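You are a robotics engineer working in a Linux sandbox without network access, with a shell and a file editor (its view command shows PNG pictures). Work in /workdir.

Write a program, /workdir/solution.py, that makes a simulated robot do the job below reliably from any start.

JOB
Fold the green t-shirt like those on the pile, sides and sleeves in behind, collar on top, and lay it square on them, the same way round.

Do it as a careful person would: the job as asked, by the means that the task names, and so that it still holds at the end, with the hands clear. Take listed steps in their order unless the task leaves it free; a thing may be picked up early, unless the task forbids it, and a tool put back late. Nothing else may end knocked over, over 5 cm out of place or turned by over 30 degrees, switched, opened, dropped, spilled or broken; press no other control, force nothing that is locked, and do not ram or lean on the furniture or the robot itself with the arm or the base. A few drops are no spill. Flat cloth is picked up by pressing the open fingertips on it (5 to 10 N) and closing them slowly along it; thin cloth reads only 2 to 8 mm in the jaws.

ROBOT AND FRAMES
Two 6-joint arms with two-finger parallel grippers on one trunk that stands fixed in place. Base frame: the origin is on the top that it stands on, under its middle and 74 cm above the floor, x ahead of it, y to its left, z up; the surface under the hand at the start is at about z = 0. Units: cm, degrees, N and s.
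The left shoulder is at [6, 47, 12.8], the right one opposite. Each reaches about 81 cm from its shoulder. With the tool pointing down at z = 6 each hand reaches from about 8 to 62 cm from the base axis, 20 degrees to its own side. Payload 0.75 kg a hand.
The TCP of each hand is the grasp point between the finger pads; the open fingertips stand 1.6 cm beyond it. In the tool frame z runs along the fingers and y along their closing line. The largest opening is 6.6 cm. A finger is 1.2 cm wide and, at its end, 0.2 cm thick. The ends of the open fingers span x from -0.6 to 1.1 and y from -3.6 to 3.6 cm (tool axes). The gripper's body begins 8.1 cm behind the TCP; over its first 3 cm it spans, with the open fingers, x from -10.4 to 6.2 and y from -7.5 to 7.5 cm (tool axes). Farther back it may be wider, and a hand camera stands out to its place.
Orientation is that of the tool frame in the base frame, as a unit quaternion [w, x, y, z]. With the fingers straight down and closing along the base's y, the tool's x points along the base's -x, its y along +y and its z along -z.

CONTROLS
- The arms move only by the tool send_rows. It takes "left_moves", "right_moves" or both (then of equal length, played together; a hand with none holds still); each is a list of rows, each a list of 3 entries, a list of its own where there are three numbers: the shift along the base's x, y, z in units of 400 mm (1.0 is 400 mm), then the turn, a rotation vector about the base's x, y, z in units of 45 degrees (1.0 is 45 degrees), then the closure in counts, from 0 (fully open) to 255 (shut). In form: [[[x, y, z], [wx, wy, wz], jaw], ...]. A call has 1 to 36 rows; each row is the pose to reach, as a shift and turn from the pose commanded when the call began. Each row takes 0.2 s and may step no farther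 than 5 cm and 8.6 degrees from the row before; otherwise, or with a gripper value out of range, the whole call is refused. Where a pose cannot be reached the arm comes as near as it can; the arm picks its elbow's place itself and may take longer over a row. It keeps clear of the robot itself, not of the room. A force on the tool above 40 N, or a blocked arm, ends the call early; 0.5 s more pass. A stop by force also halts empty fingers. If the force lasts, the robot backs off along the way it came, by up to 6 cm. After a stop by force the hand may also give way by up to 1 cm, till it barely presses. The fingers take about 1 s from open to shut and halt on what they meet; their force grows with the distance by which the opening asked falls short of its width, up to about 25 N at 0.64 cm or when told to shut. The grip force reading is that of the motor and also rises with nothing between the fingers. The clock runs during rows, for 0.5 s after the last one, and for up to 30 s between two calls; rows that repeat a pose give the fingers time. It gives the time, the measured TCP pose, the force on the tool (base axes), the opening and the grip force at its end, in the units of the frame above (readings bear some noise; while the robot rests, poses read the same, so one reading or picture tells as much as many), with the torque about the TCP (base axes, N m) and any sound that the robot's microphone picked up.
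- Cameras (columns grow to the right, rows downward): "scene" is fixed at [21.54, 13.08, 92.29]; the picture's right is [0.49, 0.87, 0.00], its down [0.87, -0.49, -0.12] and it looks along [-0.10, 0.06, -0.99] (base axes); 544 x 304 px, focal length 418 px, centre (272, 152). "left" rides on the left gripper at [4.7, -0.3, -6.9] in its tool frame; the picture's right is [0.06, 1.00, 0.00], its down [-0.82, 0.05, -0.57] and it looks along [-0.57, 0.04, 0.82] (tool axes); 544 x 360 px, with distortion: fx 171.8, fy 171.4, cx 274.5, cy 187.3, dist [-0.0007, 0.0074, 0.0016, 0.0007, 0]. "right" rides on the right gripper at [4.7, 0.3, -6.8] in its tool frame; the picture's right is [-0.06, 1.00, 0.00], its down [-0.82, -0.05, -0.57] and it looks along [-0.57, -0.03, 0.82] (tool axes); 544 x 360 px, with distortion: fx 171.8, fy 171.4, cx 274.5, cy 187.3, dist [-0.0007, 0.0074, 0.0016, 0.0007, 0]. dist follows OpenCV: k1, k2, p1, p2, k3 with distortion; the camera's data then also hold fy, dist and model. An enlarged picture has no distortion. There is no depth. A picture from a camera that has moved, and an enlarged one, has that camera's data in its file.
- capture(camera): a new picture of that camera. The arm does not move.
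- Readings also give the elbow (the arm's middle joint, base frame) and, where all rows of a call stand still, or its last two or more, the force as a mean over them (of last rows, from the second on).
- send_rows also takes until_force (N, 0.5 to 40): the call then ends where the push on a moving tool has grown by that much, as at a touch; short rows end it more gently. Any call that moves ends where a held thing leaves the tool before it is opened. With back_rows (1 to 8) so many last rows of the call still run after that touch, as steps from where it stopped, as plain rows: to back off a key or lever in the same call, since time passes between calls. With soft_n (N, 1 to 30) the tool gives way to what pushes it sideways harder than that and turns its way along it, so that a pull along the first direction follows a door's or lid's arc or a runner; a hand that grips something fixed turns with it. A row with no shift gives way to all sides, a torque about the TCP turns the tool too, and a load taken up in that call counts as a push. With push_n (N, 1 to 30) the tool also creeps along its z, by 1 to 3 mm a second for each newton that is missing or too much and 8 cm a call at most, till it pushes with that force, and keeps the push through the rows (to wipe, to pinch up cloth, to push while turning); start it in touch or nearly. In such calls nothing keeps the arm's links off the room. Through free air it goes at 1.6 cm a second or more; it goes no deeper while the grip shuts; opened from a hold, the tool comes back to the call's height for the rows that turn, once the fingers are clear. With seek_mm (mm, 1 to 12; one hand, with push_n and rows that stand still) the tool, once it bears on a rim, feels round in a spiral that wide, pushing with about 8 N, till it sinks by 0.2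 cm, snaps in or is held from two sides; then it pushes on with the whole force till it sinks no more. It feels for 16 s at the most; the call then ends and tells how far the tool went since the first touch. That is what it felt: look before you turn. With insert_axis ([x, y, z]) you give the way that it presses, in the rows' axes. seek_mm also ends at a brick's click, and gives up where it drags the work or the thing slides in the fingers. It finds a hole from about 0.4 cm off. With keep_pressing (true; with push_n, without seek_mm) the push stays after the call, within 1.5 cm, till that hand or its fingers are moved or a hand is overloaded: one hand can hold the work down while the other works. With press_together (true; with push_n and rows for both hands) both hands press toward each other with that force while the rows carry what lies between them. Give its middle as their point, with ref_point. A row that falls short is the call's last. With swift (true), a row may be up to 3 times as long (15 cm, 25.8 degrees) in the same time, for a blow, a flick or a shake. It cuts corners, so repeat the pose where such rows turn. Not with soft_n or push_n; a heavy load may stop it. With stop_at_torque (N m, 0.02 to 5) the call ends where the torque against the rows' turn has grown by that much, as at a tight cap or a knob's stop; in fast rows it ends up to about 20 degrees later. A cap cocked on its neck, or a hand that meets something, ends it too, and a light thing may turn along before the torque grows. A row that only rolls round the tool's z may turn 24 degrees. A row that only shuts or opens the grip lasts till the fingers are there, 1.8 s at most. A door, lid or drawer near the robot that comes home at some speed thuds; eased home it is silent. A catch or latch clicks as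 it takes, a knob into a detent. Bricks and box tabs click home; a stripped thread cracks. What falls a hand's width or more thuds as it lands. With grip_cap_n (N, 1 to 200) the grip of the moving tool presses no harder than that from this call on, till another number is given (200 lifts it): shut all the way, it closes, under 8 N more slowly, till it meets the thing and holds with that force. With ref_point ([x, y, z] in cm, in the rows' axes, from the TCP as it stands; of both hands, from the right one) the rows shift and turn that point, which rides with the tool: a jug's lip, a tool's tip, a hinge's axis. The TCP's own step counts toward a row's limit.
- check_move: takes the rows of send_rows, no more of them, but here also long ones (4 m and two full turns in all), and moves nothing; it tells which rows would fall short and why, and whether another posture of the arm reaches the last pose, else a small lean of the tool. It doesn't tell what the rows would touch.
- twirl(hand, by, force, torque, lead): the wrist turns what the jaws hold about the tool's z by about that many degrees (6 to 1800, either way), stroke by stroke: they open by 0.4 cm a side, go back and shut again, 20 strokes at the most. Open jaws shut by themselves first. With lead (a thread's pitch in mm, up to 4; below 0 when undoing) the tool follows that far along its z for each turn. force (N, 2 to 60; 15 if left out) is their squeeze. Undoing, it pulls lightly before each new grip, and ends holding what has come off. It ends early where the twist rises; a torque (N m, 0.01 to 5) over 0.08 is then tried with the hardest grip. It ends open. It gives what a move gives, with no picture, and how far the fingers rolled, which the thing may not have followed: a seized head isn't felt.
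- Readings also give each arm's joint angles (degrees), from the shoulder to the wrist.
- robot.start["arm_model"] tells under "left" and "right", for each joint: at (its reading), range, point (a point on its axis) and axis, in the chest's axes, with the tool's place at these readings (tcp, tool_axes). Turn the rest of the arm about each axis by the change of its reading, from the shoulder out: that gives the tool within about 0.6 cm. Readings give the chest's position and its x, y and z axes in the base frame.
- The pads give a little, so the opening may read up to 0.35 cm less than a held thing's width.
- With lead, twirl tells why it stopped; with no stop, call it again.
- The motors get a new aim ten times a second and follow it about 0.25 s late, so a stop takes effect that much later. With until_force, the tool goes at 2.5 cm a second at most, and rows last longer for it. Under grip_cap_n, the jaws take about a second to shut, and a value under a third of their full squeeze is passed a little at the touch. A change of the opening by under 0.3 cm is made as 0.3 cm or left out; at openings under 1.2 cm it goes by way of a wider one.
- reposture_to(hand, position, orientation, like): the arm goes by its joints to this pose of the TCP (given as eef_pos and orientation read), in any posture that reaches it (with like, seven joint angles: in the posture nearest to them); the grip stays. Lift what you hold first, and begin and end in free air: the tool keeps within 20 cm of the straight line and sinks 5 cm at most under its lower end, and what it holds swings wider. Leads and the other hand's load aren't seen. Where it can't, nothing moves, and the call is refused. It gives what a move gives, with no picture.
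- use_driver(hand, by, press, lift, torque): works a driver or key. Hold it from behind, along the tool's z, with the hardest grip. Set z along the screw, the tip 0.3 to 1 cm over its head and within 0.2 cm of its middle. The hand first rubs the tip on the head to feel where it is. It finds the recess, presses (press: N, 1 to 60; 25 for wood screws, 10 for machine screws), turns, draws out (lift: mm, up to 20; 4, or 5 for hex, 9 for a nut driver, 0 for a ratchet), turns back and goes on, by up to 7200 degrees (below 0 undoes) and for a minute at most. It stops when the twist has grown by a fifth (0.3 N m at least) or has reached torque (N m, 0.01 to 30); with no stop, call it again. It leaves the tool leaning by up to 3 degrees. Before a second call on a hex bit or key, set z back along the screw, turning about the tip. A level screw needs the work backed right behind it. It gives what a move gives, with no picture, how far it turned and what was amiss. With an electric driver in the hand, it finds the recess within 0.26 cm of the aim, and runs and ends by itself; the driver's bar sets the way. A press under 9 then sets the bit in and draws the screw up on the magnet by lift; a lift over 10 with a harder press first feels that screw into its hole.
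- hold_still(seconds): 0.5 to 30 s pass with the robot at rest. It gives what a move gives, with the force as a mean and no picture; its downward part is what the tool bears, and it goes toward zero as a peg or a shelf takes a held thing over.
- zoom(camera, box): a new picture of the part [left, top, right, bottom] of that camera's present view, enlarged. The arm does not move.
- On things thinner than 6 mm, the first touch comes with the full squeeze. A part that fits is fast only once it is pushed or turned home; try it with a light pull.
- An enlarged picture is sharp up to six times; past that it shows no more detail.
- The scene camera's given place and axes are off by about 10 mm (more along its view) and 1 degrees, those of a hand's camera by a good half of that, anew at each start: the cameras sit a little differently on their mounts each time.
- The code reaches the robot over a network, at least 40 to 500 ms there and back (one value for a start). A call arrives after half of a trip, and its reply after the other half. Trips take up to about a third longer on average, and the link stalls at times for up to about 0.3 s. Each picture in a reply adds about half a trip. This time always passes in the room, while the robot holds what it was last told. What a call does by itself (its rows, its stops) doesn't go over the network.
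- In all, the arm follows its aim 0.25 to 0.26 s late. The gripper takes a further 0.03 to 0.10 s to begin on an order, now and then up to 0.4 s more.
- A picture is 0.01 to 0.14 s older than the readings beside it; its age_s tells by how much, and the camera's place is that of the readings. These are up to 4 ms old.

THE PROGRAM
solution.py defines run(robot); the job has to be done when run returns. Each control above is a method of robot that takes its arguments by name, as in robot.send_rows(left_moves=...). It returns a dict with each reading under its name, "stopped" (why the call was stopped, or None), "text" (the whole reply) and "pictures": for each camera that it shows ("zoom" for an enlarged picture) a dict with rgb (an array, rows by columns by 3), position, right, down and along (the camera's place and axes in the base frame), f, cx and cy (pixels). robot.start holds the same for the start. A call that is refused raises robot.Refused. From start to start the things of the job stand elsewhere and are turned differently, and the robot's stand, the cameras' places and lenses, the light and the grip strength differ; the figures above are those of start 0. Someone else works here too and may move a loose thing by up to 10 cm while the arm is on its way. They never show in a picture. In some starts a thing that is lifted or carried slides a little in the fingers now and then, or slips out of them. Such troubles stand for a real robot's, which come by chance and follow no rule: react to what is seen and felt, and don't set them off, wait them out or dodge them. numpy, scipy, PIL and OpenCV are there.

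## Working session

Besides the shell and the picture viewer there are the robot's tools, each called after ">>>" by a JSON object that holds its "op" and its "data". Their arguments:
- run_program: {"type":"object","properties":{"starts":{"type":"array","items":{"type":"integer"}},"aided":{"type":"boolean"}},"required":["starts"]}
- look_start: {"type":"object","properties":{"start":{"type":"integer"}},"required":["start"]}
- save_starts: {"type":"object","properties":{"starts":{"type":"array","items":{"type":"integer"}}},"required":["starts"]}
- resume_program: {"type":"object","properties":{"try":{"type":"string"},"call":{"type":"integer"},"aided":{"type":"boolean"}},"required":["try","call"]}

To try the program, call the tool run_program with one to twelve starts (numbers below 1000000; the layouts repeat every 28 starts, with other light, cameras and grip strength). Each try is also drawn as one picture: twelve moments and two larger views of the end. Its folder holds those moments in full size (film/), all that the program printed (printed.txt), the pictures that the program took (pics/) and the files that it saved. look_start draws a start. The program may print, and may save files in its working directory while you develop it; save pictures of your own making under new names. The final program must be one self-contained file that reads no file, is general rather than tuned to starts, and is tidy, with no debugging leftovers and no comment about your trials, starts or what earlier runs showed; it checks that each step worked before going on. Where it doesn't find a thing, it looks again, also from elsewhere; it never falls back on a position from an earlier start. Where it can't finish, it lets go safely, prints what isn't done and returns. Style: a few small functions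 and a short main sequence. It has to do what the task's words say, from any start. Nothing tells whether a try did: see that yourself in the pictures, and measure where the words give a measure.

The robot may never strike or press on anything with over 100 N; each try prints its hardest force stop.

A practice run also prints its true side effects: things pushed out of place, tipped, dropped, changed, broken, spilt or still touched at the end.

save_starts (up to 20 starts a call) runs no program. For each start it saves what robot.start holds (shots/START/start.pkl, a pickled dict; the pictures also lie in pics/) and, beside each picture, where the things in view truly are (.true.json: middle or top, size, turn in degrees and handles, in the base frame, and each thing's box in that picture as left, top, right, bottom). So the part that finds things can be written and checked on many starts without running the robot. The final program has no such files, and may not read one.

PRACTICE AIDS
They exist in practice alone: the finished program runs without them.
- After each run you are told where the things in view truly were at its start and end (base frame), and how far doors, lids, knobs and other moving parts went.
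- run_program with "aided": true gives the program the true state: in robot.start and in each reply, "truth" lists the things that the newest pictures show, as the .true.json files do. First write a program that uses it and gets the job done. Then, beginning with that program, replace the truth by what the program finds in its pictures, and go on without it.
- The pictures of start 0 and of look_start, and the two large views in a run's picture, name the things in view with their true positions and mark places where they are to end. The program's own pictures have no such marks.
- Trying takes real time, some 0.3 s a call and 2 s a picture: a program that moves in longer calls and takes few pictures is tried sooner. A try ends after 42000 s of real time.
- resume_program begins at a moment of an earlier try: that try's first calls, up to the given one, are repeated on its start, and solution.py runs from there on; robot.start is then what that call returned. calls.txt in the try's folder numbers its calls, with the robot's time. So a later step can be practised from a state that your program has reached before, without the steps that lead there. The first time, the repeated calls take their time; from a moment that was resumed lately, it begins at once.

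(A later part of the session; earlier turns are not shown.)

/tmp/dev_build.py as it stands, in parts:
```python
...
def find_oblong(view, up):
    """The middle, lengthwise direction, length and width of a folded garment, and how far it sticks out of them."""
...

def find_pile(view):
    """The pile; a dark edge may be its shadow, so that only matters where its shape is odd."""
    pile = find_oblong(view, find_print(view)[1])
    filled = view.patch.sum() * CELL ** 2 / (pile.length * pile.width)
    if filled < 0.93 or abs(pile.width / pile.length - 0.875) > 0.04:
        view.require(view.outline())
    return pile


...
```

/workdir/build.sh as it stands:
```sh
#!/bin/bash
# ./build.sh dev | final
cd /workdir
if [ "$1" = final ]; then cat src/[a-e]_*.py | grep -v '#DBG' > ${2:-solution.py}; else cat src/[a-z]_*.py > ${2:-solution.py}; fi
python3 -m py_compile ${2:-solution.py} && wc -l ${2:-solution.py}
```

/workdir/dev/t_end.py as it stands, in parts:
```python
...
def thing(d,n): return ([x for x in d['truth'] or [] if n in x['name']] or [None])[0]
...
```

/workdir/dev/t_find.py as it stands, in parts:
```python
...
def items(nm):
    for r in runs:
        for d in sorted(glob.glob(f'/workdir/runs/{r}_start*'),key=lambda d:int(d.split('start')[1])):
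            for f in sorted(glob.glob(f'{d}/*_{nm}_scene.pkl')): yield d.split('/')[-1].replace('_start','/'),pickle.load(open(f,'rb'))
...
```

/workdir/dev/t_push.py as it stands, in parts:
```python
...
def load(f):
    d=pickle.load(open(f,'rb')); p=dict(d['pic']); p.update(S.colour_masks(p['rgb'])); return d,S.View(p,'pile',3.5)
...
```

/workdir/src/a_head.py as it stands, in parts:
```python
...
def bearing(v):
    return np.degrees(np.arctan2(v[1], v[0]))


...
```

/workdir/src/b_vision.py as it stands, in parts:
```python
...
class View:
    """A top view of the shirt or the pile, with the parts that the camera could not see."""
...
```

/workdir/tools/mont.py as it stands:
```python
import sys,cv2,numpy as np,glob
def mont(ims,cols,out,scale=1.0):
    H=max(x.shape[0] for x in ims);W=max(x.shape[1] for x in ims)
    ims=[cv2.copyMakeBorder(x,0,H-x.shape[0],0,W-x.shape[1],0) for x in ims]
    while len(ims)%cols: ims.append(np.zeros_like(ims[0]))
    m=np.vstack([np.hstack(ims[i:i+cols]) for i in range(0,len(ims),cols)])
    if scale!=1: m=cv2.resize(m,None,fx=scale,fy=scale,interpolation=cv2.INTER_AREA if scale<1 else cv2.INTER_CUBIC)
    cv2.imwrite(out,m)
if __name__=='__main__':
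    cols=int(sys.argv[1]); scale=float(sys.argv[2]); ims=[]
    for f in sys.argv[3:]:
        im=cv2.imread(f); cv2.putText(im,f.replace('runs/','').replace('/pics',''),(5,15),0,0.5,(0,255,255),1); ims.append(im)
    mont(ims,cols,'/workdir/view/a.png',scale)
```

```bash
cd /workdir; cat src/d_motion.py src/z_dbg.py; cat dev/dry.py; cat tools/key.sh
```

```text
# ---------------------------------------------------------------- moving

def rows_needed(start, goal, step, turn):
    shift = np.linalg.norm((goal - start)[:, :3], axis=1)
    angle = np.maximum(np.degrees((rotation(goal) * rotation(start).inv()).magnitude()), abs(goal - start)[:, 3])
    return max(1, int(np.ceil(max(shift.max() / step, angle.max() / turn))))


def tcp(p):
    return p[:3] - rotation(p).apply([0, 0, TCP_TO_TIPS])


class Arms:
    """Both arms. A leg of a move is a dict with a pose for each moving hand, and maybe step or rows."""

    def __init__(self, robot):
        self.robot, self.reading = robot, robot.start
        self.aim = {hand: read_pose(robot.start, hand) for hand in HANDS}
        self.closure = dict.fromkeys(HANDS, 0)
        self.droop = dict.fromkeys(HANDS, 0)
        self.mount = dict.fromkeys(HANDS)
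        self.holding, self.scene_offsets = set(), []

    def at(self, hand):
        return read_pose(self.reading, hand, self.aim[hand][3])

    def opening(self, hand):
        return self.reading[hand + '_gripper_width']

    def plan(self, legs, pace=1):
        hands = [h for h in HANDS if any(h in leg for leg in legs)]
        track = [np.array([self.aim[h] for h in hands])]
        goal, change = track[0], None
        for leg in legs:
            start, goal = goal, np.array([leg.get(h, p) for h, p in zip(hands, goal)])
            count = max(leg.get('rows', 1), rows_needed(start, goal, leg.get('step', 4.6 * pace), 7.8 * max(pace, 1)))
            for row in np.linspace(start, goal, count + 1)[1:]:
                row, change = cleared(dict(zip(hands, row)), self.aim, change)
                STRAINS.append((strain({**self.aim, **row}).max(), stage(), row, change)) #DBG
                if strain({**self.aim, **row}).max() > 3:
                    raise Failed('there is no room for the arms')
                row = np.array(list(row.values()))
                track += list(np.linspace(track[-1], row, rows_needed(track[-1], row, 4.7 * pace, 8.4 * max(pace, 1)) + 1)[1:])
        return [dict(zip(hands, row)) for row in track[1:]]

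    def moves(self, rows):
        return {h + '_moves': [[((tcp(row[h]) - tcp(self.aim[h])) / 40).tolist(),
                                ((rotation(row[h]) * rotation(self.aim[h]).inv()).as_rotvec(degrees=True) / 45).tolist(),
                                self.closure[h]] for row in rows] for h in rows[0]}

    def can(self, *legs):
        """Whether the arms reach these legs and keep clear of the robot."""
        rows = self.plan(legs, pace=3)
        return 'fall short' not in self.robot.check_move(**self.moves(rows[-36:]))['text']

    def levelled(self, rows):
        """The rows, raised by how much more the soft arms will droop there, by their weight and friction."""
        before, raised = dict(self.droop), []
        for last, row in zip([self.aim] + rows, rows):
            for hand, p in row.items():
                reach = np.linalg.norm(p[:2] - SHOULDER[hand][:2])
                rising = np.sign(posture(hand, p)[3] - posture(hand, last[hand])[3])
                self.droop[hand] += np.clip(reach * (ARM_SAG * reach + SHOULDER_LAG * rising) - self.droop[hand], -1.1, 1.1)
            raised.append({h: shifted(p, z=self.droop[h] - before[h]) for h, p in row.items()})
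        return raised

    def move(self, *legs, trust=0.6, level=False):
        """Plays the legs. The soft arms trail; trust is the share of that which later moves make up for.

        A level move goes in short stages, which keep the hands at their height.
        """
        pace, batch = (0.78, 4) if level else (1, 36)
        rows = self.plan(legs, pace)
        for _ in range(8 + 2 * len(rows) // batch):
            moves = self.moves(self.levelled(rows[:batch]) if level else rows[:batch])
            self.robot.last = rows[:batch][-1] #DBG
            self.reading = self.robot.send_rows(**moves)
            short = re.search(r'as far as the arm can: row (\d+)', self.reading['text'])
            done = int(short[1]) if short else batch
            self.aim.update(rows[:done][-1])
            share = 1 if short or self.reading['stopped'] else 0.8 if level else trust * (done >= len(rows))
            self.aim.update({h: self.aim[h] + share * (self.at(h) - self.aim[h]) for h in rows[0]})
            lost = {h for h in self.holding if self.opening(h) < 0.05}
            self.holding -= lost
            if lost or self.reading['stopped']:
                raise Failed('the cloth slipped from the fingers' if lost else self.reading['stopped'])
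            if done >= len(rows):
                return
            rows = self.plan(rows[done:], pace)
        raise Failed('the arms do not get there')

    def set_jaws(self, hands, opening, now=True):
        """Opens or shuts the fingers, at once or during the next move."""
        self.holding -= set(hands)
        self.closure.update(dict.fromkeys(hands, round(255 * (1 - opening / FULL_OPENING))))
        if now:
            self.reading = self.robot.send_rows(**self.moves([{h: self.aim[h] for h in hands}]))

    def press_and_shut(self, hands, force):
        """Presses the fingertips straight down and shuts them."""
        moves = self.moves([{h: self.aim[h] for h in hands}] * 8)
        for rows in moves.values():
            rows[-1][2] = 255
        self.reading = self.robot.send_rows(**moves, push_n=force, insert_axis=[0, 0, -1])
        self.closure.update(dict.fromkeys(hands, 255))
        self.droop.update(dict.fromkeys(hands, 0))
        self.aim.update({h: self.at(h) for h in hands})

    def picture(self, camera):
        picture = dict(self.robot.capture(camera=camera)['pictures'][camera])
        picture.update(colour_masks(picture['rgb']))
        if camera in HANDS:
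            at, opening = self.at(camera), self.opening(camera)
            if self.mount[camera] is None and opening > 4:
                self.mount[camera] = mount_error(picture, at, opening)
            if self.mount[camera] is not None:
                picture['position'] = picture['position'] + rotation(at).apply(self.mount[camera])
            picture['tips'] = at[:3] + rotation(at).apply(fingertips(opening))
        return picture


def park(arms, *hands):
    """Takes open hands up and out of the scene camera's way."""
    arms.set_jaws(hands, FULL_OPENING, now=False)
    up = {h: shifted(arms.aim[h], (max(0, 20 - arms.aim[h][0]) / 2, 0), max(0, 18 - arms.aim[h][2])) for h in hands}
    arms.move(up, {h: PARK[h] for h in hands})


def overlook(hand, spot):
    """A pose from which the hand's camera sees a spot from high up."""
    x, side = np.clip(spot[0] - 4, 4, 36), np.sign(SHOULDER[hand][1])
    nearest = abs(SHOULDER[hand][1]) - np.sqrt(36 ** 2 - (x - SHOULDER[hand][0]) ** 2)
    return pose((x, side * max(side * spot[1], nearest, 15)), 38.5, 0)


def survey(arms, find, hand, spot, thing='shirt', z=0.5):
    """A view and what is found in it: the scene camera's or, where that is blocked, a hand's."""
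    view = View(arms.picture('scene'), thing, z, arms.scene_offsets)
    for aside in (0, -7, 7, -14):
        try:
            return view, find(view)
        except Hidden:
            seen = GRID[view.patch]
            spot = seen.mean(0) if len(seen) * CELL ** 2 > 150 else spot
        arms.set_jaws([hand], FULL_OPENING, now=False)
        arms.move({hand: shifted(arms.aim[hand], z=max(0, 18 - arms.aim[hand][2]))},
                  {hand: overlook(hand, np.add(spot, (aside, 0)))})
        view = View(arms.picture(hand), thing, z)
    return view, find(view)


def level_grips(xy, yaw, lean):
    """Poses with both fingertips on the table at xy, those nearest to the wanted yaw and lean first."""
    options = [(turn, tilt) for turn in range(-60, 61, 10) for tilt in range(-36, 49, 4)]
    for turn, tilt in sorted(options, key=lambda o: 1.2 * abs(o[0]) + abs(o[1] - lean)):
        p = pose(xy, 0, yaw + turn, tilt, yaw + turn)
        lowest_edge = rotation(p).apply([0.25 + 0.85 * np.clip(tilt / 6, -1, 1), 0, 0])
        yield shifted(p, -lowest_edge[:2], -lowest_edge[2])


def choose_grips(arms, grips):
    """For each hand the best grip that it can come down to, next to the hand before it."""
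    chosen = {}
    for hand, grip in grips.items():
        for p in level_grips(*grip):
            heights = [{h: shifted(q, z=z) for h, q in {**chosen, hand: p}.items()} for z in (2, -1)]
            if all(strain(poses).max() < 0.3 for poses in heights) and arms.can(*heights):
                chosen[hand] = p
                break
        else:
            raise Failed(f'the {hand} hand cannot get there')
    return chosen


def line_up(arms, view, places, choose, heights=(7, 3)):
    """Hovers over places in a view and returns the poses that meet them; choose gives poses for places as read."""
    offsets = {h: view.expected_offset(h, xy) for h, xy in places.items()}
    for height, search in zip(heights, (7 if view.offsets else 11, 3)):
        poses = choose({h: xy - offsets[h] for h, xy in places.items()})
        far = any(np.linalg.norm((arms.aim[h] - p)[:2]) > 12 for h, p in poses.items())
        arms.move(*[{h: shifted(p, z=z) for h, p in poses.items()} for z in [height + 8] * far + [height]])
        found = {h: register(view, arms.picture(h), offsets[h], search) for h in places}
        for h in places: say('REG', h, height, found[h].round(1)) #DBG
        if len(places) == 2:        # along the cloth, half of what the pictures differ by is their own error
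            way = left_of(unit(places['left'] - places['right']))
            error = (found['left'] - found['right']) @ way / 2 * way
            found = {'left': found['left'] - error / 2, 'right': found['right'] + error / 2}
        poses, offsets = {h: shifted(p, offsets[h] - found[h]) for h, p in poses.items()}, found
    view.offsets += [(h, xy, offsets[h]) for h, xy in places.items()]
    return poses


def pinch(arms, view, grips, opening, thickness, force=6, above=1.0):
    """Picks the cloth up at places in a view; grips gives each hand's place, yaw and lean.

    Where a grip is not within the wanted thickness, the hands let go again and get out of the way.
    """
    arms.set_jaws(grips, opening, now=False)
    poses = line_up(arms, view, {h: grip[0] for h, grip in grips.items()},
                    lambda places: choose_grips(arms, {h: (xy, *grips[h][1:]) for h, xy in places.items()}))
    arms.move({'step': 1, **{h: shifted(p, z=above) for h, p in poses.items()}})
    arms.press_and_shut(grips, force)
    say('GRASP', {h: (p.round(1).tolist(), (arms.at(h) - p)[:3].round(1).tolist(), arms.opening(h)) for h, p in poses.items()}) #DBG
    if all(thickness[0] <= arms.opening(h) <= thickness[1] for h in grips):
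        arms.holding |= set(grips)
        return poses
    release(arms, grips, opening)
    park(arms, *grips)
    return None


def release(arms, hands, opening=FULL_OPENING):
    """Opens the fingers and draws them up out of the cloth."""
    arms.set_jaws(hands, opening)
    arms.move({h: shifted(arms.aim[h], -4 * rotation(arms.aim[h]).apply([0, 0, 1])[:2], 8) for h in hands})


def let_go(arms):
    """Sets down what the hands hold on the free part of the table, and parks them."""
    shut = [h for h in HANDS if arms.closure[h] == 255]
    arms.holding.clear()
    if shut:
        arms.move({h: np.r_[np.maximum(arms.aim[h][:2], (16, 0)), 5, arms.aim[h][3], 0, 0] for h in shut})
        release(arms, shut)
    park(arms, *HANDS)

# ---------------------------------------------------------------- development only
import os, pickle, time
STRAINS = []
def say(*a):
    with open('log.txt', 'a') as f: print(*a, file=f)
def snap(arms, camera, name):
    arms.robot.label = name; arms.robot.capture(camera=camera)
class Logged:
    def __init__(s, robot):
        s.r, s.start, s.Refused, s.n, s.t0, s.label, s.arms = robot, robot.start, robot.Refused, 0, time.time(), None, None
        s.reading = {k: v for k, v in robot.start.items() if k != 'pictures'}; s.truth = {}
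    def note(s, what, o, t):
        s.n += 1; msg = f"#{s.n} {what} t={o.get('time')} real={time.time()-t:.0f}/{time.time()-s.t0:.0f}"
        if 'rows' in what:
            s.reading = {k: v for k, v in o.items() if k != 'pictures'}
            for h in s.last:
                at = read_pose(o, h, s.last[h][3])
                msg += f" | {h[0]} {s.last[h].round(1).tolist()} err={(at-s.last[h]).round(1).tolist()} F={o[h+'_wrist_force']} w={o[h+'_gripper_width']}"
        for l in o['text'].split('\n'):
            if any(k in l for k in ('out of reach', 'stopped', 'sound', 'heard', 'left the', 'slip', 'short', 'leant')): msg += '\n    !! ' + l
        s.truth.update({k: x for x in o.get('truth') or [] for k in ('green', 'yellow') if k in x['name']})
        g = [x for x in o.get('truth') or [] if 'green' in x['name']]
        if g and 'rows' in what: g = g[0]; msg += f"\n      own={g.get('own_corners')} neck={g.get('neck')}"
        say(msg); return o
    def send_rows(s, **k):
        t = time.time(); n = len(k.get('left_moves') or k['right_moves']); return s.note(f'{stage()} rows={n}', s.r.send_rows(**k), t)
    def check_move(s, **k):
        t = time.time(); return s.note('check', s.r.check_move(**k), t)
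    def capture(s, camera):
        t = time.time(); o = s.note('cap ' + camera, s.r.capture(camera=camera), t)
        name = s.label or stage(); s.label = None
        pickle.dump(dict(pic=o['pictures'][camera], truth=o.get('truth'), reading=s.reading, n=s.n), open(f'{s.n:03d}_{name}_{camera}.pkl', 'wb'))
        return o
    def __getattr__(s, k): return getattr(s.r, k)
def stage():
    import sys
    f = sys._getframe(); names = []
    while f: names.append(f.f_code.co_name); f = f.f_back
    names = [n for n in names if n not in ('stage', 'send_rows', 'capture', 'move', 'picture', 'run', '_run', '<module>', 'set_jaws') and n in globals()]
    return '.'.join(names[::-1][-2:]).replace('_', '') or 'run'
_moves = Arms.moves
def _logged_moves(self, rows):
    self.robot.last = rows[-1]; return _moves(self, rows)
Arms.moves = _logged_moves
def start_id(robot):
    for i in range(30):
        s = pickle.load(open(f'/workdir/shots/{i}/start.pkl', 'rb'))
        if np.allclose(s['pictures']['scene']['position'], robot.start['pictures']['scene']['position'], atol=0.05): return i
_run = run
def run(robot):
    sid = int(os.getcwd().split('start')[-1]) if 'start' in os.getcwd() else start_id(robot)
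    v = VARIANTS.get(sid, {}); globals().update(v); say('START', sid, v)
    try: _run(Logged(robot))
    except Exception:
        import traceback; say(traceback.format_exc()); raise
"""Dry run of the dev build against a kinematic stand-in: dry.py starts [overrides] ; pictures come from run 017."""
import sys,os,pickle,glob,json,time; sys.path.insert(0,'/workdir/dev')
import lib, numpy as np
from mock import Mock
os.makedirs('/tmp/dry',exist_ok=True); os.chdir('/tmp/dry'); os.system('rm -rf /tmp/dry/*')
def arr(p): return {k:(np.array(v,float) if k in('position','right','down','along') else v) for k,v in p.items()}
def stack():
    f=sys._getframe(); names=[]; thing=None
    while f: names.append(f.f_code.co_name); thing=thing or f.f_locals.get('thing'); f=f.f_back
    return names,thing
class M(Mock):
    def __init__(s,i,rec):
        super().__init__(i%28); s.rec=rec; s.w={h:6.6 for h in lib.HANDS}; s.i=i; s.rows=0; s.calls=0
    def reply(s,**k):
        o=super().reply(**k); o['stopped']=None
        for h in lib.HANDS: o[h+'_gripper_width']=s.w[h]
        return o
    def send_rows(s,**k):
        for h in lib.HANDS:
            if k.get(h+'_moves'): s.w[h]=max(0.65 if 'take_strip' in stack()[0] else 0.4,6.6*(1-k[h+'_moves'][-1][2]/255))
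        s.rows+=len(k.get('left_moves') or k['right_moves']); s.calls+=1
        json.dumps(k); return super().send_rows(**k)
    def check_move(s,**k): json.dumps(k); return s.reply()
    def capture(s,camera):
        s.t+=.4; names,thing=stack(); p=s.start['pictures'][camera]
        for fn,nm in(('take_hem','takehem.survey'),('take_shoulder','takeshoulder.survey'),('lay',"takehem.survey")):
            if camera=='scene' and fn in names: p=pickle.load(open(sorted(glob.glob(f'/workdir/runs/{s.rec}/*_{nm}_scene.pkl'))[-1],'rb'))['pic']
        return s.reply(pictures={camera:arr(p)})
for i in map(int,sys.argv[1].split(',')):
    G={'__name__':'sol'}; exec(open('/tmp/dev_build.py').read(),G)
    G['mount_error']=lambda *a:np.zeros(3)
    G['register']=lambda view,picture,expected,search:np.zeros(2)
    G['View'].require=lambda *a:None
    _fs=G['fold_sides']; last={}
    def fs(arms,cells):
        _fs(arms,cells); up=G['heading'](G['STRIP_BEARING']); ac=G['left_of'](up); clear=(cells@ac+np.where(cells[:,0]<G['STRIP_X']+6,6.5,3)).max()
        c=np.array([G['STRIP_X'],max(G['STRIP_Y'],(clear-G['STRIP_X']*ac[0])/ac[1])]); last['s']=G['Oblong'](c+20.5*up+10.5*ac,up,47,21,0)
    G['fold_sides']=fs; G['find_strip']=lambda v:last['s']
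    if len(sys.argv)>2: G['VARIANTS']={i:eval(sys.argv[2])}
    t=time.process_time(); os.makedirs(f'/tmp/dry/start{i}',exist_ok=True); os.chdir(f'/tmp/dry/start{i}')
    m=M(i,'017_start2'); G['run'](m); print(i,'sim time',round(m.t),'rows',m.rows,'calls',m.calls,'cpu',round(time.process_time()-t,1)); sys.stdout.flush(); os.system('grep -E "^(DROPS|FAILED|NOTE)" log.txt')
    W={}
    for v,st,row,ch in G['STRAINS']:
        if v>W.get(st,[0.5])[0]: W[st]=(round(v,1),{h[0]:p.round().astype(int).tolist() for h,p in row.items()})
    for st in W: print('    ',st,*W[st])
#!/bin/bash
# key.sh run starts...
r=$1; shift
for s in "$@"; do echo "== $s"; grep -E '^(START|GRASP|STRIP|PILE|DROPS|FAILED|RESULT|NOTE)|!! (stopped|the .* leant|.*out of reach)' /workdir/runs/${r}_start$s/log.txt | sed -E 's/np.float64//g; s/array//g; s/([0-9]\.[0-9][0-9])[0-9]+/\1/g; s/ +/ /g' | cut -c1-200; done
```

```bash
cd /workdir; ./build.sh dev /tmp/dev_build.py; cat > /tmp/chk.py <<'E'
import sys,pickle; sys.path.insert(0,'/workdir/dev')
import numpy as np
G={'__name__':'sol'}; exec(open('/tmp/dev_build.py').read(),G)
def arr(p): return {k:(np.array(v,float) if k in('position','right','down','along') else v) for k,v in p.items()}
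for i in (11,):
    s=pickle.load(open(f'/workdir/shots/{i}/start.pkl','rb'))
    p=arr(s['pictures']['scene']); p.update(G['colour_masks'](p['rgb']))
    v=G['View'](p,'pile',3.5)
    try: print(G['find_pile'](v))
    except Exception as e: print(repr(e))
E
python3 /tmp/chk.py; ./build.sh dev; rm -rf src_020; cp -r src src_020
```

```text
1052 /tmp/dev_build.py
Hidden('the pile is partly hidden')
1052 solution.py
```

>>> {"op": "run_program", "data": {"starts": [70,39,59,53,32,77,55,29,91,66,64,45], "aided": true}}

```text
start 70: the program ran to its end; ended at 219 s after 115 calls; force stops 0; side effects: none; picture: runs/020_start70/film.png
truly, at the start (base frame, cm): green t-shirt middle [23.1, 14.1, 2.6], its own corners (two of the hem, then the upper outer ends) [[23.2, 8.2, 0.6], [19.8, 12.4, 0.2], [26.6, 13.8, 0.1], [9.5, 19.4, 0.7]], the middle of its top edge [21.0, 19.3, 0.2], 20% lying open; folded yellow t-shirt middle [21.9, -15.9, 3.1], turned -119.0 degrees; folded red t-shirt middle [22.4, -16.6, 1.0], turned -122.0 degrees
truly, at the end (base frame, cm): green t-shirt middle [20.5, -13.9, 5.5], its own corners (two of the hem, then the upper outer ends) [[31.2, -15.8, 4.6], [25.3, -12.8, 5.0], [27.5, -15.3, 5.5], [24.6, -21.7, 4.3]], the middle of its top edge [30.9, -22.1, 4.3], 29% lying open; folded yellow t-shirt middle [21.9, -16.5, 3.1], turned -124.0 degrees; folded red t-shirt middle [22.4, -16.7, 1.0], turned -122.0 degrees

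start 39: the program ran to its end; ended at 179 s after 99 calls; force stops 0; side effects: none; picture: runs/020_start39/film.png
truly, at the start (base frame, cm): green t-shirt middle [18.7, 7.8, 2.6], its own corners (two of the hem, then the upper outer ends) [[19.4, 1.9, 0.6], [15.6, 5.7, 0.2], [22.2, 7.9, 0.1], [4.6, 11.7, 0.7]], the middle of its top edge [16.1, 12.7, 0.2], 20% lying open; folded yellow t-shirt middle [24.3, -25.6, 3.1], turned -74.0 degrees; folded red t-shirt middle [25.7, -25.4, 1.0], turned -77.0 degrees
truly, at the end (base frame, cm): green t-shirt middle [21.4, -25.6, 5.6], its own corners (two of the hem, then the upper outer ends) [[30.2, -21.3, 4.7], [23.8, -22.5, 5.4], [26.7, -22.7, 6.5], [27.1, -28.4, 4.2]], the middle of its top edge [35.1, -22.0, 4.3], 30% lying open; folded yellow t-shirt middle [24.3, -25.6, 3.1], turned -74.0 degrees; folded red t-shirt middle [25.7, -25.4, 1.0], turned -77.0 degrees

start 59: the program ran to its end; ended at 270 s after 154 calls; force stops 0; side effects: none; picture: runs/020_start59/film.png
truly, at the start (base frame, cm): green t-shirt middle [20.1, 19.0, 2.6], its own corners (two of the hem, then the upper outer ends) [[23.3, 13.9, 0.6], [18.2, 15.8, 0.2], [23.3, 20.5, 0.1], [5.7, 16.5, 0.7]], the middle of its top edge [15.7, 22.3, 0.2], 20% lying open; folded yellow t-shirt middle [13.9, -25.1, 3.1], turned -90.0 degrees; folded red t-shirt middle [14.8, -26.0, 1.0], turned -93.0 degrees
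truly, at the end (base frame, cm): green t-shirt middle [11.4, -24.5, 5.3], its own corners (two of the hem, then the upper outer ends) [[20.1, -20.3, 4.8], [19.5, -25.4, 5.1], [16.8, -18.7, 5.8], [17.2, -30.4, 5.7]], the middle of its top edge [24.6, -24.1, 4.3], 28% lying open; folded yellow t-shirt middle [13.9, -25.1, 3.1], turned -90.0 degrees; folded red t-shirt middle [14.8, -26.0, 1.0], turned -93.0 degrees
Not done: the shirt is partly hidden

start 53: the program ran to its end; ended at 244 s after 152 calls; force stops 0; side effects: none; picture: runs/020_start53/film.png
truly, at the start (base frame, cm): green t-shirt middle [13.8, 14.1, 2.6], its own corners (two of the hem, then the upper outer ends) [[17.2, 9.3, 0.6], [12.1, 10.8, 0.2], [16.8, 15.8, 0.1], [-0.4, 10.8, 0.7]], the middle of its top edge [9.1, 17.2, 0.2], 21% lying open
truly, at the end (base frame, cm): green t-shirt middle [0.0, -22.8, 5.4], its own corners (two of the hem, then the upper outer ends) [[10.1, -20.5, 5.2], [9.7, -27.2, 5.0], [7.8, -22.9, 4.8], [4.2, -26.9, 5.2]], the middle of its top edge [12.4, -21.6, 4.3], 30% lying open
Not done: the shirt is partly hidden

start 32: the program ran to its end; ended at 166 s after 104 calls; force stops 0; side effects: none; picture: runs/020_start32/film.png
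truly, at the start (base frame, cm): green t-shirt middle [17.2, 16.9, 2.6], its own corners (two of the hem, then the upper outer ends) [[20.2, 11.7, 0.6], [15.2, 13.7, 0.2], [20.4, 18.3, 0.1], [2.8, 14.9, 0.7]], the middle of its top edge [12.9, 20.4, 0.2], 20% lying open; folded yellow t-shirt middle [14.2, -25.5, 3.1], turned -104.0 degrees; folded red t-shirt middle [15.0, -26.8, 1.0], turned -107.0 degrees
truly, at the end (base frame, cm): green t-shirt middle [12.6, -23.6, 5.7], its own corners (two of the hem, then the upper outer ends) [[22.7, -21.6, 4.7], [17.0, -21.4, 4.8], [17.6, -21.9, 6.8], [18.8, -28.8, 4.3]], the middle of its top edge [24.4, -28.5, 4.3], 28% lying open; folded yellow t-shirt middle [14.2, -25.5, 3.1], turned -104.0 degrees; folded red t-shirt middle [15.0, -26.8, 1.0], turned -107.0 degrees
Not done: the shirt is partly hidden

start 77: the program ran to its end; ended at 176 s after 95 calls; force stops 0; side effects: none; picture: runs/020_start77/film.png
truly, at the start (base frame, cm): green t-shirt middle [20.8, 18.2, 2.6], its own corners (two of the hem, then the upper outer ends) [[22.2, 12.4, 0.6], [18.0, 15.7, 0.2], [24.2, 18.6, 0.1], [6.3, 20.1, 0.7]], the middle of its top edge [17.5, 22.7, 0.2], 20% lying open; folded yellow t-shirt middle [22.9, -23.0, 3.1], turned -103.0 degrees; folded red t-shirt middle [23.6, -24.3, 1.0], turned -106.0 degrees
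truly, at the end (base frame, cm): green t-shirt middle [20.6, -20.7, 5.6], its own corners (two of the hem, then the upper outer ends) [[32.7, -15.0, 4.7], [26.9, -18.9, 5.1], [28.0, -19.1, 5.8], [25.1, -26.6, 4.4]], the middle of its top edge [33.4, -24.2, 4.3], 29% lying open; folded yellow t-shirt middle [22.9, -23.0, 3.1], turned -103.0 degrees; folded red t-shirt middle [23.6, -24.3, 1.0], turned -106.0 degrees

start 55: the program ran to its end; ended at 177 s after 95 calls; force stops 0; side effects: none; picture: runs/020_start55/film.png
truly, at the start (base frame, cm): green t-shirt middle [12.5, 18.4, 2.6], its own corners (two of the hem, then the upper outer ends) [[12.4, 12.4, 0.6], [9.2, 16.7, 0.2], [16.0, 18.0, 0.1], [-0.9, 24.2, 0.7]], the middle of its top edge [10.6, 23.6, 0.2], 20% lying open; folded yellow t-shirt middle [22.2, -13.9, 3.1], turned -70.0 degrees; folded red t-shirt middle [23.5, -13.8, 1.0], turned -72.0 degrees
truly, at the end (base frame, cm): green t-shirt middle [20.4, -14.1, 5.6], its own corners (two of the hem, then the upper outer ends) [[27.6, -7.3, 4.9], [25.4, -11.5, 5.3], [24.8, -8.4, 7.2], [27.7, -17.3, 4.2]], the middle of its top edge [32.3, -8.4, 4.5], 28% lying open; folded yellow t-shirt middle [22.2, -13.9, 3.1], turned -70.0 degrees; folded red t-shirt middle [23.5, -13.8, 1.0], turned -72.0 degrees

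start 29: the program ran to its end; ended at 185 s after 103 calls; force stops 0; side effects: none; picture: runs/020_start29/film.png
truly, at the start (base frame, cm): green t-shirt middle [12.4, 19.2, 2.6], its own corners (two of the hem, then the upper outer ends) [[15.8, 14.4, 0.6], [10.7, 15.9, 0.2], [15.4, 20.9, 0.1], [-1.8, 15.9, 0.7]], the middle of its top edge [7.7, 22.3, 0.2], 20% lying open; folded yellow t-shirt middle [6.1, -25.1, 3.1], turned -77.0 degrees; folded red t-shirt middle [7.4, -25.0, 1.0], turned -80.0 degrees
truly, at the end (base frame, cm): green t-shirt middle [4.2, -24.6, 5.3], its own corners (two of the hem, then the upper outer ends) [[12.0, -19.6, 5.2], [12.3, -25.7, 5.1], [9.6, -19.3, 5.5], [10.5, -27.4, 5.3]], the middle of its top edge [16.9, -20.7, 4.2], 29% lying open; folded red t-shirt middle [7.1, -25.1, 1.0], turned -80.0 degrees; folded yellow t-shirt middle [5.5, -25.2, 3.1], turned -76.0 degrees
Not done: the shirt is partly hidden

start 91: the program ran to its end; ended at 146 s after 96 calls; force stops 0; side effects: none; picture: runs/020_start91/film.png
truly, at the start (base frame, cm): green t-shirt middle [21.0, 11.6, 2.6], its own corners (two of the hem, then the upper outer ends) [[20.9, 5.6, 0.6], [17.7, 9.9, 0.2], [24.5, 11.2, 0.1], [7.6, 17.4, 0.7]], the middle of its top edge [19.1, 16.8, 0.2], 20% lying open; folded yellow t-shirt middle [14.2, -24.4, 3.1], turned -115.0 degrees; folded red t-shirt middle [14.7, -25.0, 1.0], turned -118.0 degrees
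truly, at the end (base frame, cm): green t-shirt middle [11.8, -22.7, 5.6], its own corners (two of the hem, then the upper outer ends) [[23.1, -23.4, 4.6], [17.0, -26.7, 6.0], [17.8, -22.9, 6.2], [11.4, -29.4, 6.6]], the middle of its top edge [23.0, -29.6, 4.3], 28% lying open; folded yellow t-shirt middle [13.8, -25.5, 3.1], turned -125.0 degrees; folded red t-shirt middle [14.2, -26.3, 1.0], turned -128.0 degrees

start 66: the program ran to its end; ended at 162 s after 93 calls; force stops 0; side effects: none; picture: runs/020_start66/film.png
truly, at the start (base frame, cm): green t-shirt middle [22.9, 14.1, 2.6], its own corners (two of the hem, then the upper outer ends) [[25.9, 8.9, 0.6], [20.9, 10.9, 0.2], [26.1, 15.5, 0.1], [8.5, 12.0, 0.7]], the middle of its top edge [18.6, 17.6, 0.2], 20% lying open
truly, at the end (base frame, cm): green t-shirt middle [20.1, -8.5, 5.8], its own corners (two of the hem, then the upper outer ends) [[28.6, -3.0, 4.3], [23.7, -2.5, 5.7], [24.7, -5.5, 7.3], [27.7, -14.1, 4.3]], the middle of its top edge [33.0, -10.1, 4.3], 28% lying open; folded yellow t-shirt middle [22.0, -9.7, 3.1], turned -91.0 degrees; folded red t-shirt middle [22.6, -10.4, 1.0], turned -96.0 degrees

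start 64: the program ran to its end; ended at 144 s after 98 calls; force stops 0; side effects: none; picture: runs/020_start64/film.png
truly, at the start (base frame, cm): green t-shirt middle [23.6, 18.2, 2.6], its own corners (two of the hem, then the upper outer ends) [[24.8, 12.4, 0.6], [20.7, 15.8, 0.2], [27.0, 18.6, 0.1], [9.2, 20.8, 0.7]], the middle of its top edge [20.5, 22.9, 0.2], 20% lying open; folded yellow t-shirt middle [20.5, -24.1, 3.1], turned -93.0 degrees; folded red t-shirt middle [21.4, -25.3, 1.0], turned -96.0 degrees
truly, at the end (base frame, cm): green t-shirt middle [17.9, -23.5, 5.5], its own corners (two of the hem, then the upper outer ends) [[29.0, -19.7, 4.6], [20.0, -21.6, 5.3], [24.5, -21.7, 5.0], [23.9, -29.5, 4.2]], the middle of its top edge [30.9, -25.8, 4.3], 29% lying open; folded yellow t-shirt middle [20.0, -24.1, 3.1], turned -96.0 degrees; folded red t-shirt middle [21.4, -25.3, 1.0], turned -96.0 degrees

start 45: the program ran to its end; ended at 182 s after 101 calls; force stops 0; side effects: none; picture: runs/020_start45/film.png
truly, at the start (base frame, cm): green t-shirt middle [19.2, 15.3, 2.6], its own corners (two of the hem, then the upper outer ends) [[21.7, 9.9, 0.6], [16.9, 12.3, 0.2], [22.5, 16.4, 0.1], [4.6, 14.6, 0.7]], the middle of its top edge [15.2, 19.2, 0.2], 20% lying open; folded yellow t-shirt middle [18.6, -25.5, 3.1], turned -95.0 degrees; folded red t-shirt middle [19.5, -26.8, 1.0], turned -97.0 degrees
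truly, at the end (base frame, cm): green t-shirt middle [16.7, -24.3, 5.8], its own corners (two of the hem, then the upper outer ends) [[21.0, -19.7, 5.0], [18.0, -19.8, 5.1], [23.7, -22.1, 6.7], [20.6, -30.6, 4.2]], the middle of its top edge [29.6, -23.5, 4.3], 27% lying open; folded yellow t-shirt middle [18.6, -25.6, 3.1], turned -95.0 degrees; folded red t-shirt middle [19.4, -26.9, 1.0], turned -98.0 degrees
```

```bash
cd /workdir; ./build.sh dev /tmp/dev_build.py; R=""; for s in 70 39 59 53 32 77 55 29 91 66 64 45; do R="$R runs/020_start$s"; done; echo $R > /tmp/R020; K=8 python3 dev/t_end.py view/e020.png 4 end $R 2>&1 | tail -30; tools/key.sh 020 70 39 59 53 32 77 55 29 91 66 64 45 | grep -E "==|RESULT|FAILED|push|STRIP|PILE"
```

```text
1052 /tmp/dev_build.py
020/70 end corners [[-13.7, 9.1], [-12.9, -8.7], [9.4, -11.4], [9.3, 11.3]] neck [10.6  0.4] top 8.0 pile moved [ 0.  -0.6] -5.0
020/39 end corners [[9.8, 10.5], [-12.5, 10.8], [-13.9, -8.6], [8.3, -11.7]] neck [11.4  0.5] top 8.1 pile moved [0. 0.] 0.0
020/59 end corners [[9.7, 10.8], [-14.5, 8.6], [-12.7, -9.2], [10.9, -9.0]] neck [10.7  1. ] top 7.2 pile moved [0. 0.] 0.0
Traceback (most recent call last):
  File "/workdir/dev/t_end.py", line 18, in <module>
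    if y0 is None: y0=y; off=S.find_oblong(S.View(p0,'pile',3.5),S.heading(y0['yaw']+90)).middle-y0['centre'][:2]
                                                                           ~~^^^^^^^
TypeError: 'NoneType' object is not subscriptable
== 70
STRIP Oblong(middle=([27.54, 14.08]), up=([0.99, 0.10 ]), length=(47.77), width=(19.25), sticks_out=(0.80))
PILE Oblong(middle=([ 21.24, -16.13]), up=([ 0.87, -0.49 ]), length=(23.74), width=(21.17), sticks_out=(0.35))
NOTE push [ 0. -0.6 -5.4]
NOTE push [ 0. -0.5 -5.1]
RESULT Oblong(middle=([ 23.92, -14.89]), up=([ 0.86, -0.49]), length=(24.04), width=(20.01), sticks_out=(1.32)) -0.0 0.0
== 39
STRIP Oblong(middle=([30.52, 16.36]), up=([0.99, 0.10 ]), length=(49.59), width=(20.65), sticks_out=(0.50))
PILE Oblong(middle=([ 24.35, -28.28 ]), up=([0.96, 0.24 ]), length=(22.96), width=(20.80), sticks_out=(0.21))
NOTE push [-0. -0. -0.]
NOTE push [-0. -0. -0.1]
RESULT Oblong(middle=([ 23.26, -28.08]), up=([0.97, 0.20]), length=(24.95), width=(20.56), sticks_out=(0.73)) -2.0 0.0
== 59
STRIP Oblong(middle=([31.68, 14.84]), up=([0.99, 0.11]), length=(48.06), width=(18.50), sticks_out=(0.70))
PILE Oblong(middle=([ 15.24, -25.18]), up=([0.99, 0.01]), length=(23.66), width=(20.76), sticks_out=(0.26))
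NOTE push [-0. 0. 0.]
NOTE push [-0. 0. 0.2]
FAILED the shirt is partly hidden
== 53
STRIP Oblong(middle=([33.68, 16.44]), up=([0.98, 0.15 ]), length=(48.09), width=(19.39), sticks_out=(0.99))
PILE Oblong(middle=([ 5.40, -22.53]), up=([ 0.99, -0.09]), length=(23.02), width=(20.65), sticks_out=(0.38))
NOTE push [ 0. -0. -0.]
NOTE push [0. 0. 0.]
FAILED the shirt is partly hidden
== 32
STRIP Oblong(middle=([29.37, 12.75]), up=([0.99, 0.11 ]), length=(48.77), width=(19.38), sticks_out=(1.47))
PILE Oblong(middle=([ 14.23, -27.38]), up=([ 0.97, -0.23]), length=(23.68), width=(21.17), sticks_out=(0.29))
NOTE push [0. 0. 0.]
NOTE push [-0. -0. -0.]
FAILED the shirt is partly hidden
== 77
STRIP Oblong(middle=([28.56 , 12.96]), up=([0.99, 0.09]), length=(47.54), width=(18.86), sticks_out=(1.58))
PILE Oblong(middle=([ 22.64, -24.58]), up=([ 0.97, -0.22]), length=(23.48), width=(20.80), sticks_out=(0.37))
NOTE push [-0. -0. 0.]
NOTE push [-0. -0. -0.]
RESULT Oblong(middle=([ 21.82, -23.09 ]), up=([ 0.98, -0.17]), length=(24.48), width=(20.99), sticks_out=(1.37)) 2.0 0.0
== 55
STRIP Oblong(middle=([27.71 , 13.87]), up=([0.98, 0.14 ]), length=(47.87), width=(19.09), sticks_out=(1.66))
PILE Oblong(middle=([ 22.08 , -14.24]), up=([0.92, 0.37]), length=(23.76), width=(20.82), sticks_out=(0.41))
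NOTE push [-0. 0. 0.]
NOTE push [-0. 0. -0.]
RESULT Oblong(middle=([ 23.15, -13.74]), up=([0.93, 0.34]), length=(23.74), width=(19.04), sticks_out=(0.66)) -2.0 0.0
== 29
STRIP Oblong(middle=([27.33, 15.98 ]), up=([0.99, 0.08]), length=(48.46), width=(20.24), sticks_out=(1.20))
PILE Oblong(middle=([ 4.77, -23.35]), up=([0.97, 0.23]), length=(24.06), width=(21.04), sticks_out=(0.25))
NOTE push [-0. -0. 0.]
NOTE push [-0.3 -0. 1.2]
FAILED the shirt is partly hidden
== 91
STRIP Oblong(middle=([28.75, 15.22]), up=([0.99 , 0.11]), length=(47.48), width=(19.16), sticks_out=(0.50))
PILE Oblong(middle=([ 12.42 , -23.28]), up=([ 0.90, -0.42]), length=(23.15), width=(20.42), sticks_out=(0.31))
NOTE push [ -0.4 -0.9 -10.4]
NOTE push [ -0.4 -0.9 -10.4]
RESULT Oblong(middle=([ 11.26, -21.94]), up=([ 0.85, -0.51]), length=(25.18), width=(19.76), sticks_out=(0.45)) -6.0 1.59
== 66
STRIP Oblong(middle=([29.05, 17.88]), up=([0.99 , 0.13]), length=(49.08), width=(18.62), sticks_out=(0.40))
PILE Oblong(middle=([20.39, -9.40]), up=([ 0.99, -0.01]), length=(23.66), width=(20.81), sticks_out=(0.33))
NOTE push [0. 0. 0.1]
NOTE push [-0. -0. -0.1]
RESULT Oblong(middle=([20.16, -8.94]), up=([0.99, 0.02]), length=(23.93), width=(21.20), sticks_out=(0.94)) 2.0 1.0
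== 64
STRIP Oblong(middle=([32.25, 16.99]), up=([0.98 , 0.14]), length=(48.90), width=(19.59), sticks_out=(0.69))
PILE Oblong(middle=([ 22.70, -23.42]), up=([ 0.99, -0.05]), length=(23.64), width=(20.90), sticks_out=(0.26))
NOTE push [-0. -0. -0.]
NOTE push [ 0. 0. -0.]
RESULT Oblong(middle=([ 22.43, -27.64]), up=([ 0.99, -0.12]), length=(24.48), width=(21.52), sticks_out=(0.91)) -4.0 0.0
== 45
STRIP Oblong(middle=([29.24, 15.06]), up=([0.99, 0.09]), length=(47.50), width=(19.12), sticks_out=(0.33))
PILE Oblong(middle=([ 15.92 , -28.24]), up=([ 0.99, -0.10]), length=(22.67), width=(20.55), sticks_out=(0.23))
NOTE push [0. 0. 0.]
NOTE push [0. 0. 0.]
RESULT Oblong(middle=([ 15.15, -26.85]), up=([ 0.99, -0.08]), length=(24.02), width=(19.15), sticks_out=(0.56)) 1.0 1.44
```

```bash
cd /workdir; cat dev/t_end.py
```

```text
"""t_end.py out cols stage run_dirs...: top views of a stage in the true frame of the pile"""
import sys,pickle,glob,cv2,numpy as np,importlib.util
sys.path.insert(0,'/workdir/tools')
from mont import mont
spec=importlib.util.spec_from_file_location('s','/tmp/dev_build.py'); S=importlib.util.module_from_spec(spec); spec.loader.exec_module(S)
def load(f):
    d=pickle.load(open(f,'rb')); p=dict(d['pic']); p.update(S.colour_masks(p['rgb'])); return d,p
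def thing(d,n): return ([x for x in d['truth'] or [] if n in x['name']] or [None])[0]
ims=[]; K=int(__import__('os').environ.get('K',10)); H=19
for r in sys.argv[4:]:
    first=sorted(glob.glob(r+'/*_scene.pkl'))[0]
    d0,p0=load(first); y0=thing(d0,'yellow')
    try: v=S.View(p0,'pile',3.5); off=S.find_oblong(v,S.heading(y0['yaw']+90)).middle-y0['centre'][:2]
    except Exception as e: off=np.zeros(2)
    for st in sys.argv[3].split(','):
      for f in sorted(glob.glob(f'{r}/*_{st}_scene.pkl'))[-1:]:
        d,p=load(f); y=thing(d,'yellow') or y0; g=thing(d,'green')
        if y0 is None: y0=y; off=S.find_oblong(S.View(p0,'pile',3.5),S.heading(y0['yaw']+90)).middle-y0['centre'][:2]
        c=np.array(y['centre'][:2]); up=S.heading(y['yaw']+90); lf=S.left_of(up)
        a,b=np.mgrid[H:-H:2*H*K*1j,H:-H:2*H*K*1j]
        pts=np.dstack([c+off+a[...,None]*up+b[...,None]*lf,np.full(a.shape,4.6)])
        u,w=S.project(p,pts); im=cv2.remap(np.ascontiguousarray(p['rgb'][...,::-1]),u.astype(np.float32),w.astype(np.float32),cv2.INTER_CUBIC)
        im=np.clip(im*(190/np.percentile(p['rgb'],90))*1.25,0,255).astype(np.uint8)
        loc=lambda q:np.array([(np.array(q[:2])-c)@up,(np.array(q[:2])-c)@lf])
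        px=lambda l:(int((H-l[1])*K),int((H-l[0])*K))
        cv2.rectangle(im,px((12.2,10.75)),px((-12.2,-10.75)),(255,255,255),1)
        name=r.split('runs/')[-1].replace('_start','/')+' '+st
        if g:
            for q in g['corners']+[g['neck']]: cv2.circle(im,px(loc(q)),3,(0,0,255),-1)
            for q in g['own_corners']: cv2.circle(im,px(loc(q)),3,(255,0,0),-1)
            print(name,'corners',[loc(q).round(1).tolist() for q in g['corners']],'neck',loc(g['neck']).round(1),'top',g['top_z'],'pile moved',np.round(c-y0['centre'][:2],1),y['yaw']-y0['yaw'])
        cv2.putText(im,name,(4,14),0,.5,(0,0,255),1); ims.append(im)
mont(ims,int(sys.argv[2]),sys.argv[1])
```

```bash
cd /workdir; python3 - <<'E'
s=open('dev/t_end.py').read()
s=s.replace("""        d,p=load(f); y=thing(d,'yellow') or y0; g=thing(d,'green')
""","""        d,p=load(f); y=thing(d,'yellow') or y0; g=thing(d,'green')
        if y is None:
            for k in range(0,28):
                pass
            sid=int(r.split('start')[-1])%28
            import json
            T=[x for j in glob.glob(f'/workdir/shots/{sid}/**/*.true.json',recursive=True) for x in (lambda t:t if isinstance(t,list) else t.get('things',[]))(json.load(open(j))) if 'yellow' in x['name']]
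            if T: y=T[0]
            else:
                o=S.find_oblong(S.View(p0,'pile',3.5),np.array([1.,0])); y=dict(centre=np.r_[o.middle,0],yaw=S.bearing(o.up)-90); print('   (no truth for pile)')
""")
open('dev/t_end.py','w').write(s)
E
K=8 python3 dev/t_end.py view/e020.png 4 end $(cat /tmp/R020) 2>&1 | tail -30
```

```text
020/70 end corners [[-13.7, 9.1], [-12.9, -8.7], [9.4, -11.4], [9.3, 11.3]] neck [10.6  0.4] top 8.0 pile moved [ 0.  -0.6] -5.0
020/39 end corners [[9.8, 10.5], [-12.5, 10.8], [-13.9, -8.6], [8.3, -11.7]] neck [11.4  0.5] top 8.1 pile moved [0. 0.] 0.0
020/59 end corners [[9.7, 10.8], [-14.5, 8.6], [-12.7, -9.2], [10.9, -9.0]] neck [10.7  1. ] top 7.2 pile moved [0. 0.] 0.0
   (no truth for pile)
020/53 end corners [[-16.8, 8.3], [-15.8, -10.3], [5.7, -12.4], [4.7, 11.3]] neck [6.8 1.5] top 7.9 pile moved [0. 0.] 0.0
020/32 end corners [[-13.2, 9.6], [-11.7, -8.3], [8.3, -11.4], [9.6, 11.7]] neck [10.6 -0.4] top 8.3 pile moved [0. 0.] 0.0
020/77 end corners [[-12.5, 10.2], [-13.6, -7.9], [10.3, -9.7], [9.4, 10.8]] neck [10.5  1.2] top 8.4 pile moved [0. 0.] 0.0
020/55 end corners [[10.2, 10.5], [-12.8, 9.1], [-12.7, -8.7], [11.1, -10.0]] neck [11.4  1.7] top 8.2 pile moved [0. 0.] 0.0
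020/29 end corners [[10.7, 11.8], [-12.0, 9.6], [-11.9, -8.5], [10.9, -10.3]] neck [12.2  1.6] top 7.9 pile moved [-0.6 -0.1] 1.0
020/91 end corners [[-14.3, 10.3], [-14.0, -9.2], [10.0, -8.2], [9.1, 10.6]] neck [9.9 1.9] top 8.3 pile moved [-0.4 -1.1] -10.0
020/66 end corners [[-12.2, 9.1], [-12.3, -8.1], [9.1, -11.1], [9.4, 10.6]] neck [11.  -0.2] top 8.6 pile moved [0. 0.] 0.0
020/64 end corners [[-12.7, 9.6], [-13.1, -8.5], [9.4, -12.4], [9.9, 9.0]] neck [11.  -0.6] top 8.7 pile moved [-0.5  0. ] -3.0
020/45 end corners [[9.3, 11.9], [-13.0, 9.0], [-11.6, -8.5], [10.4, -9.0]] neck [10.8  3.1] top 8.6 pile moved [ 0.  -0.1] 0.0
```

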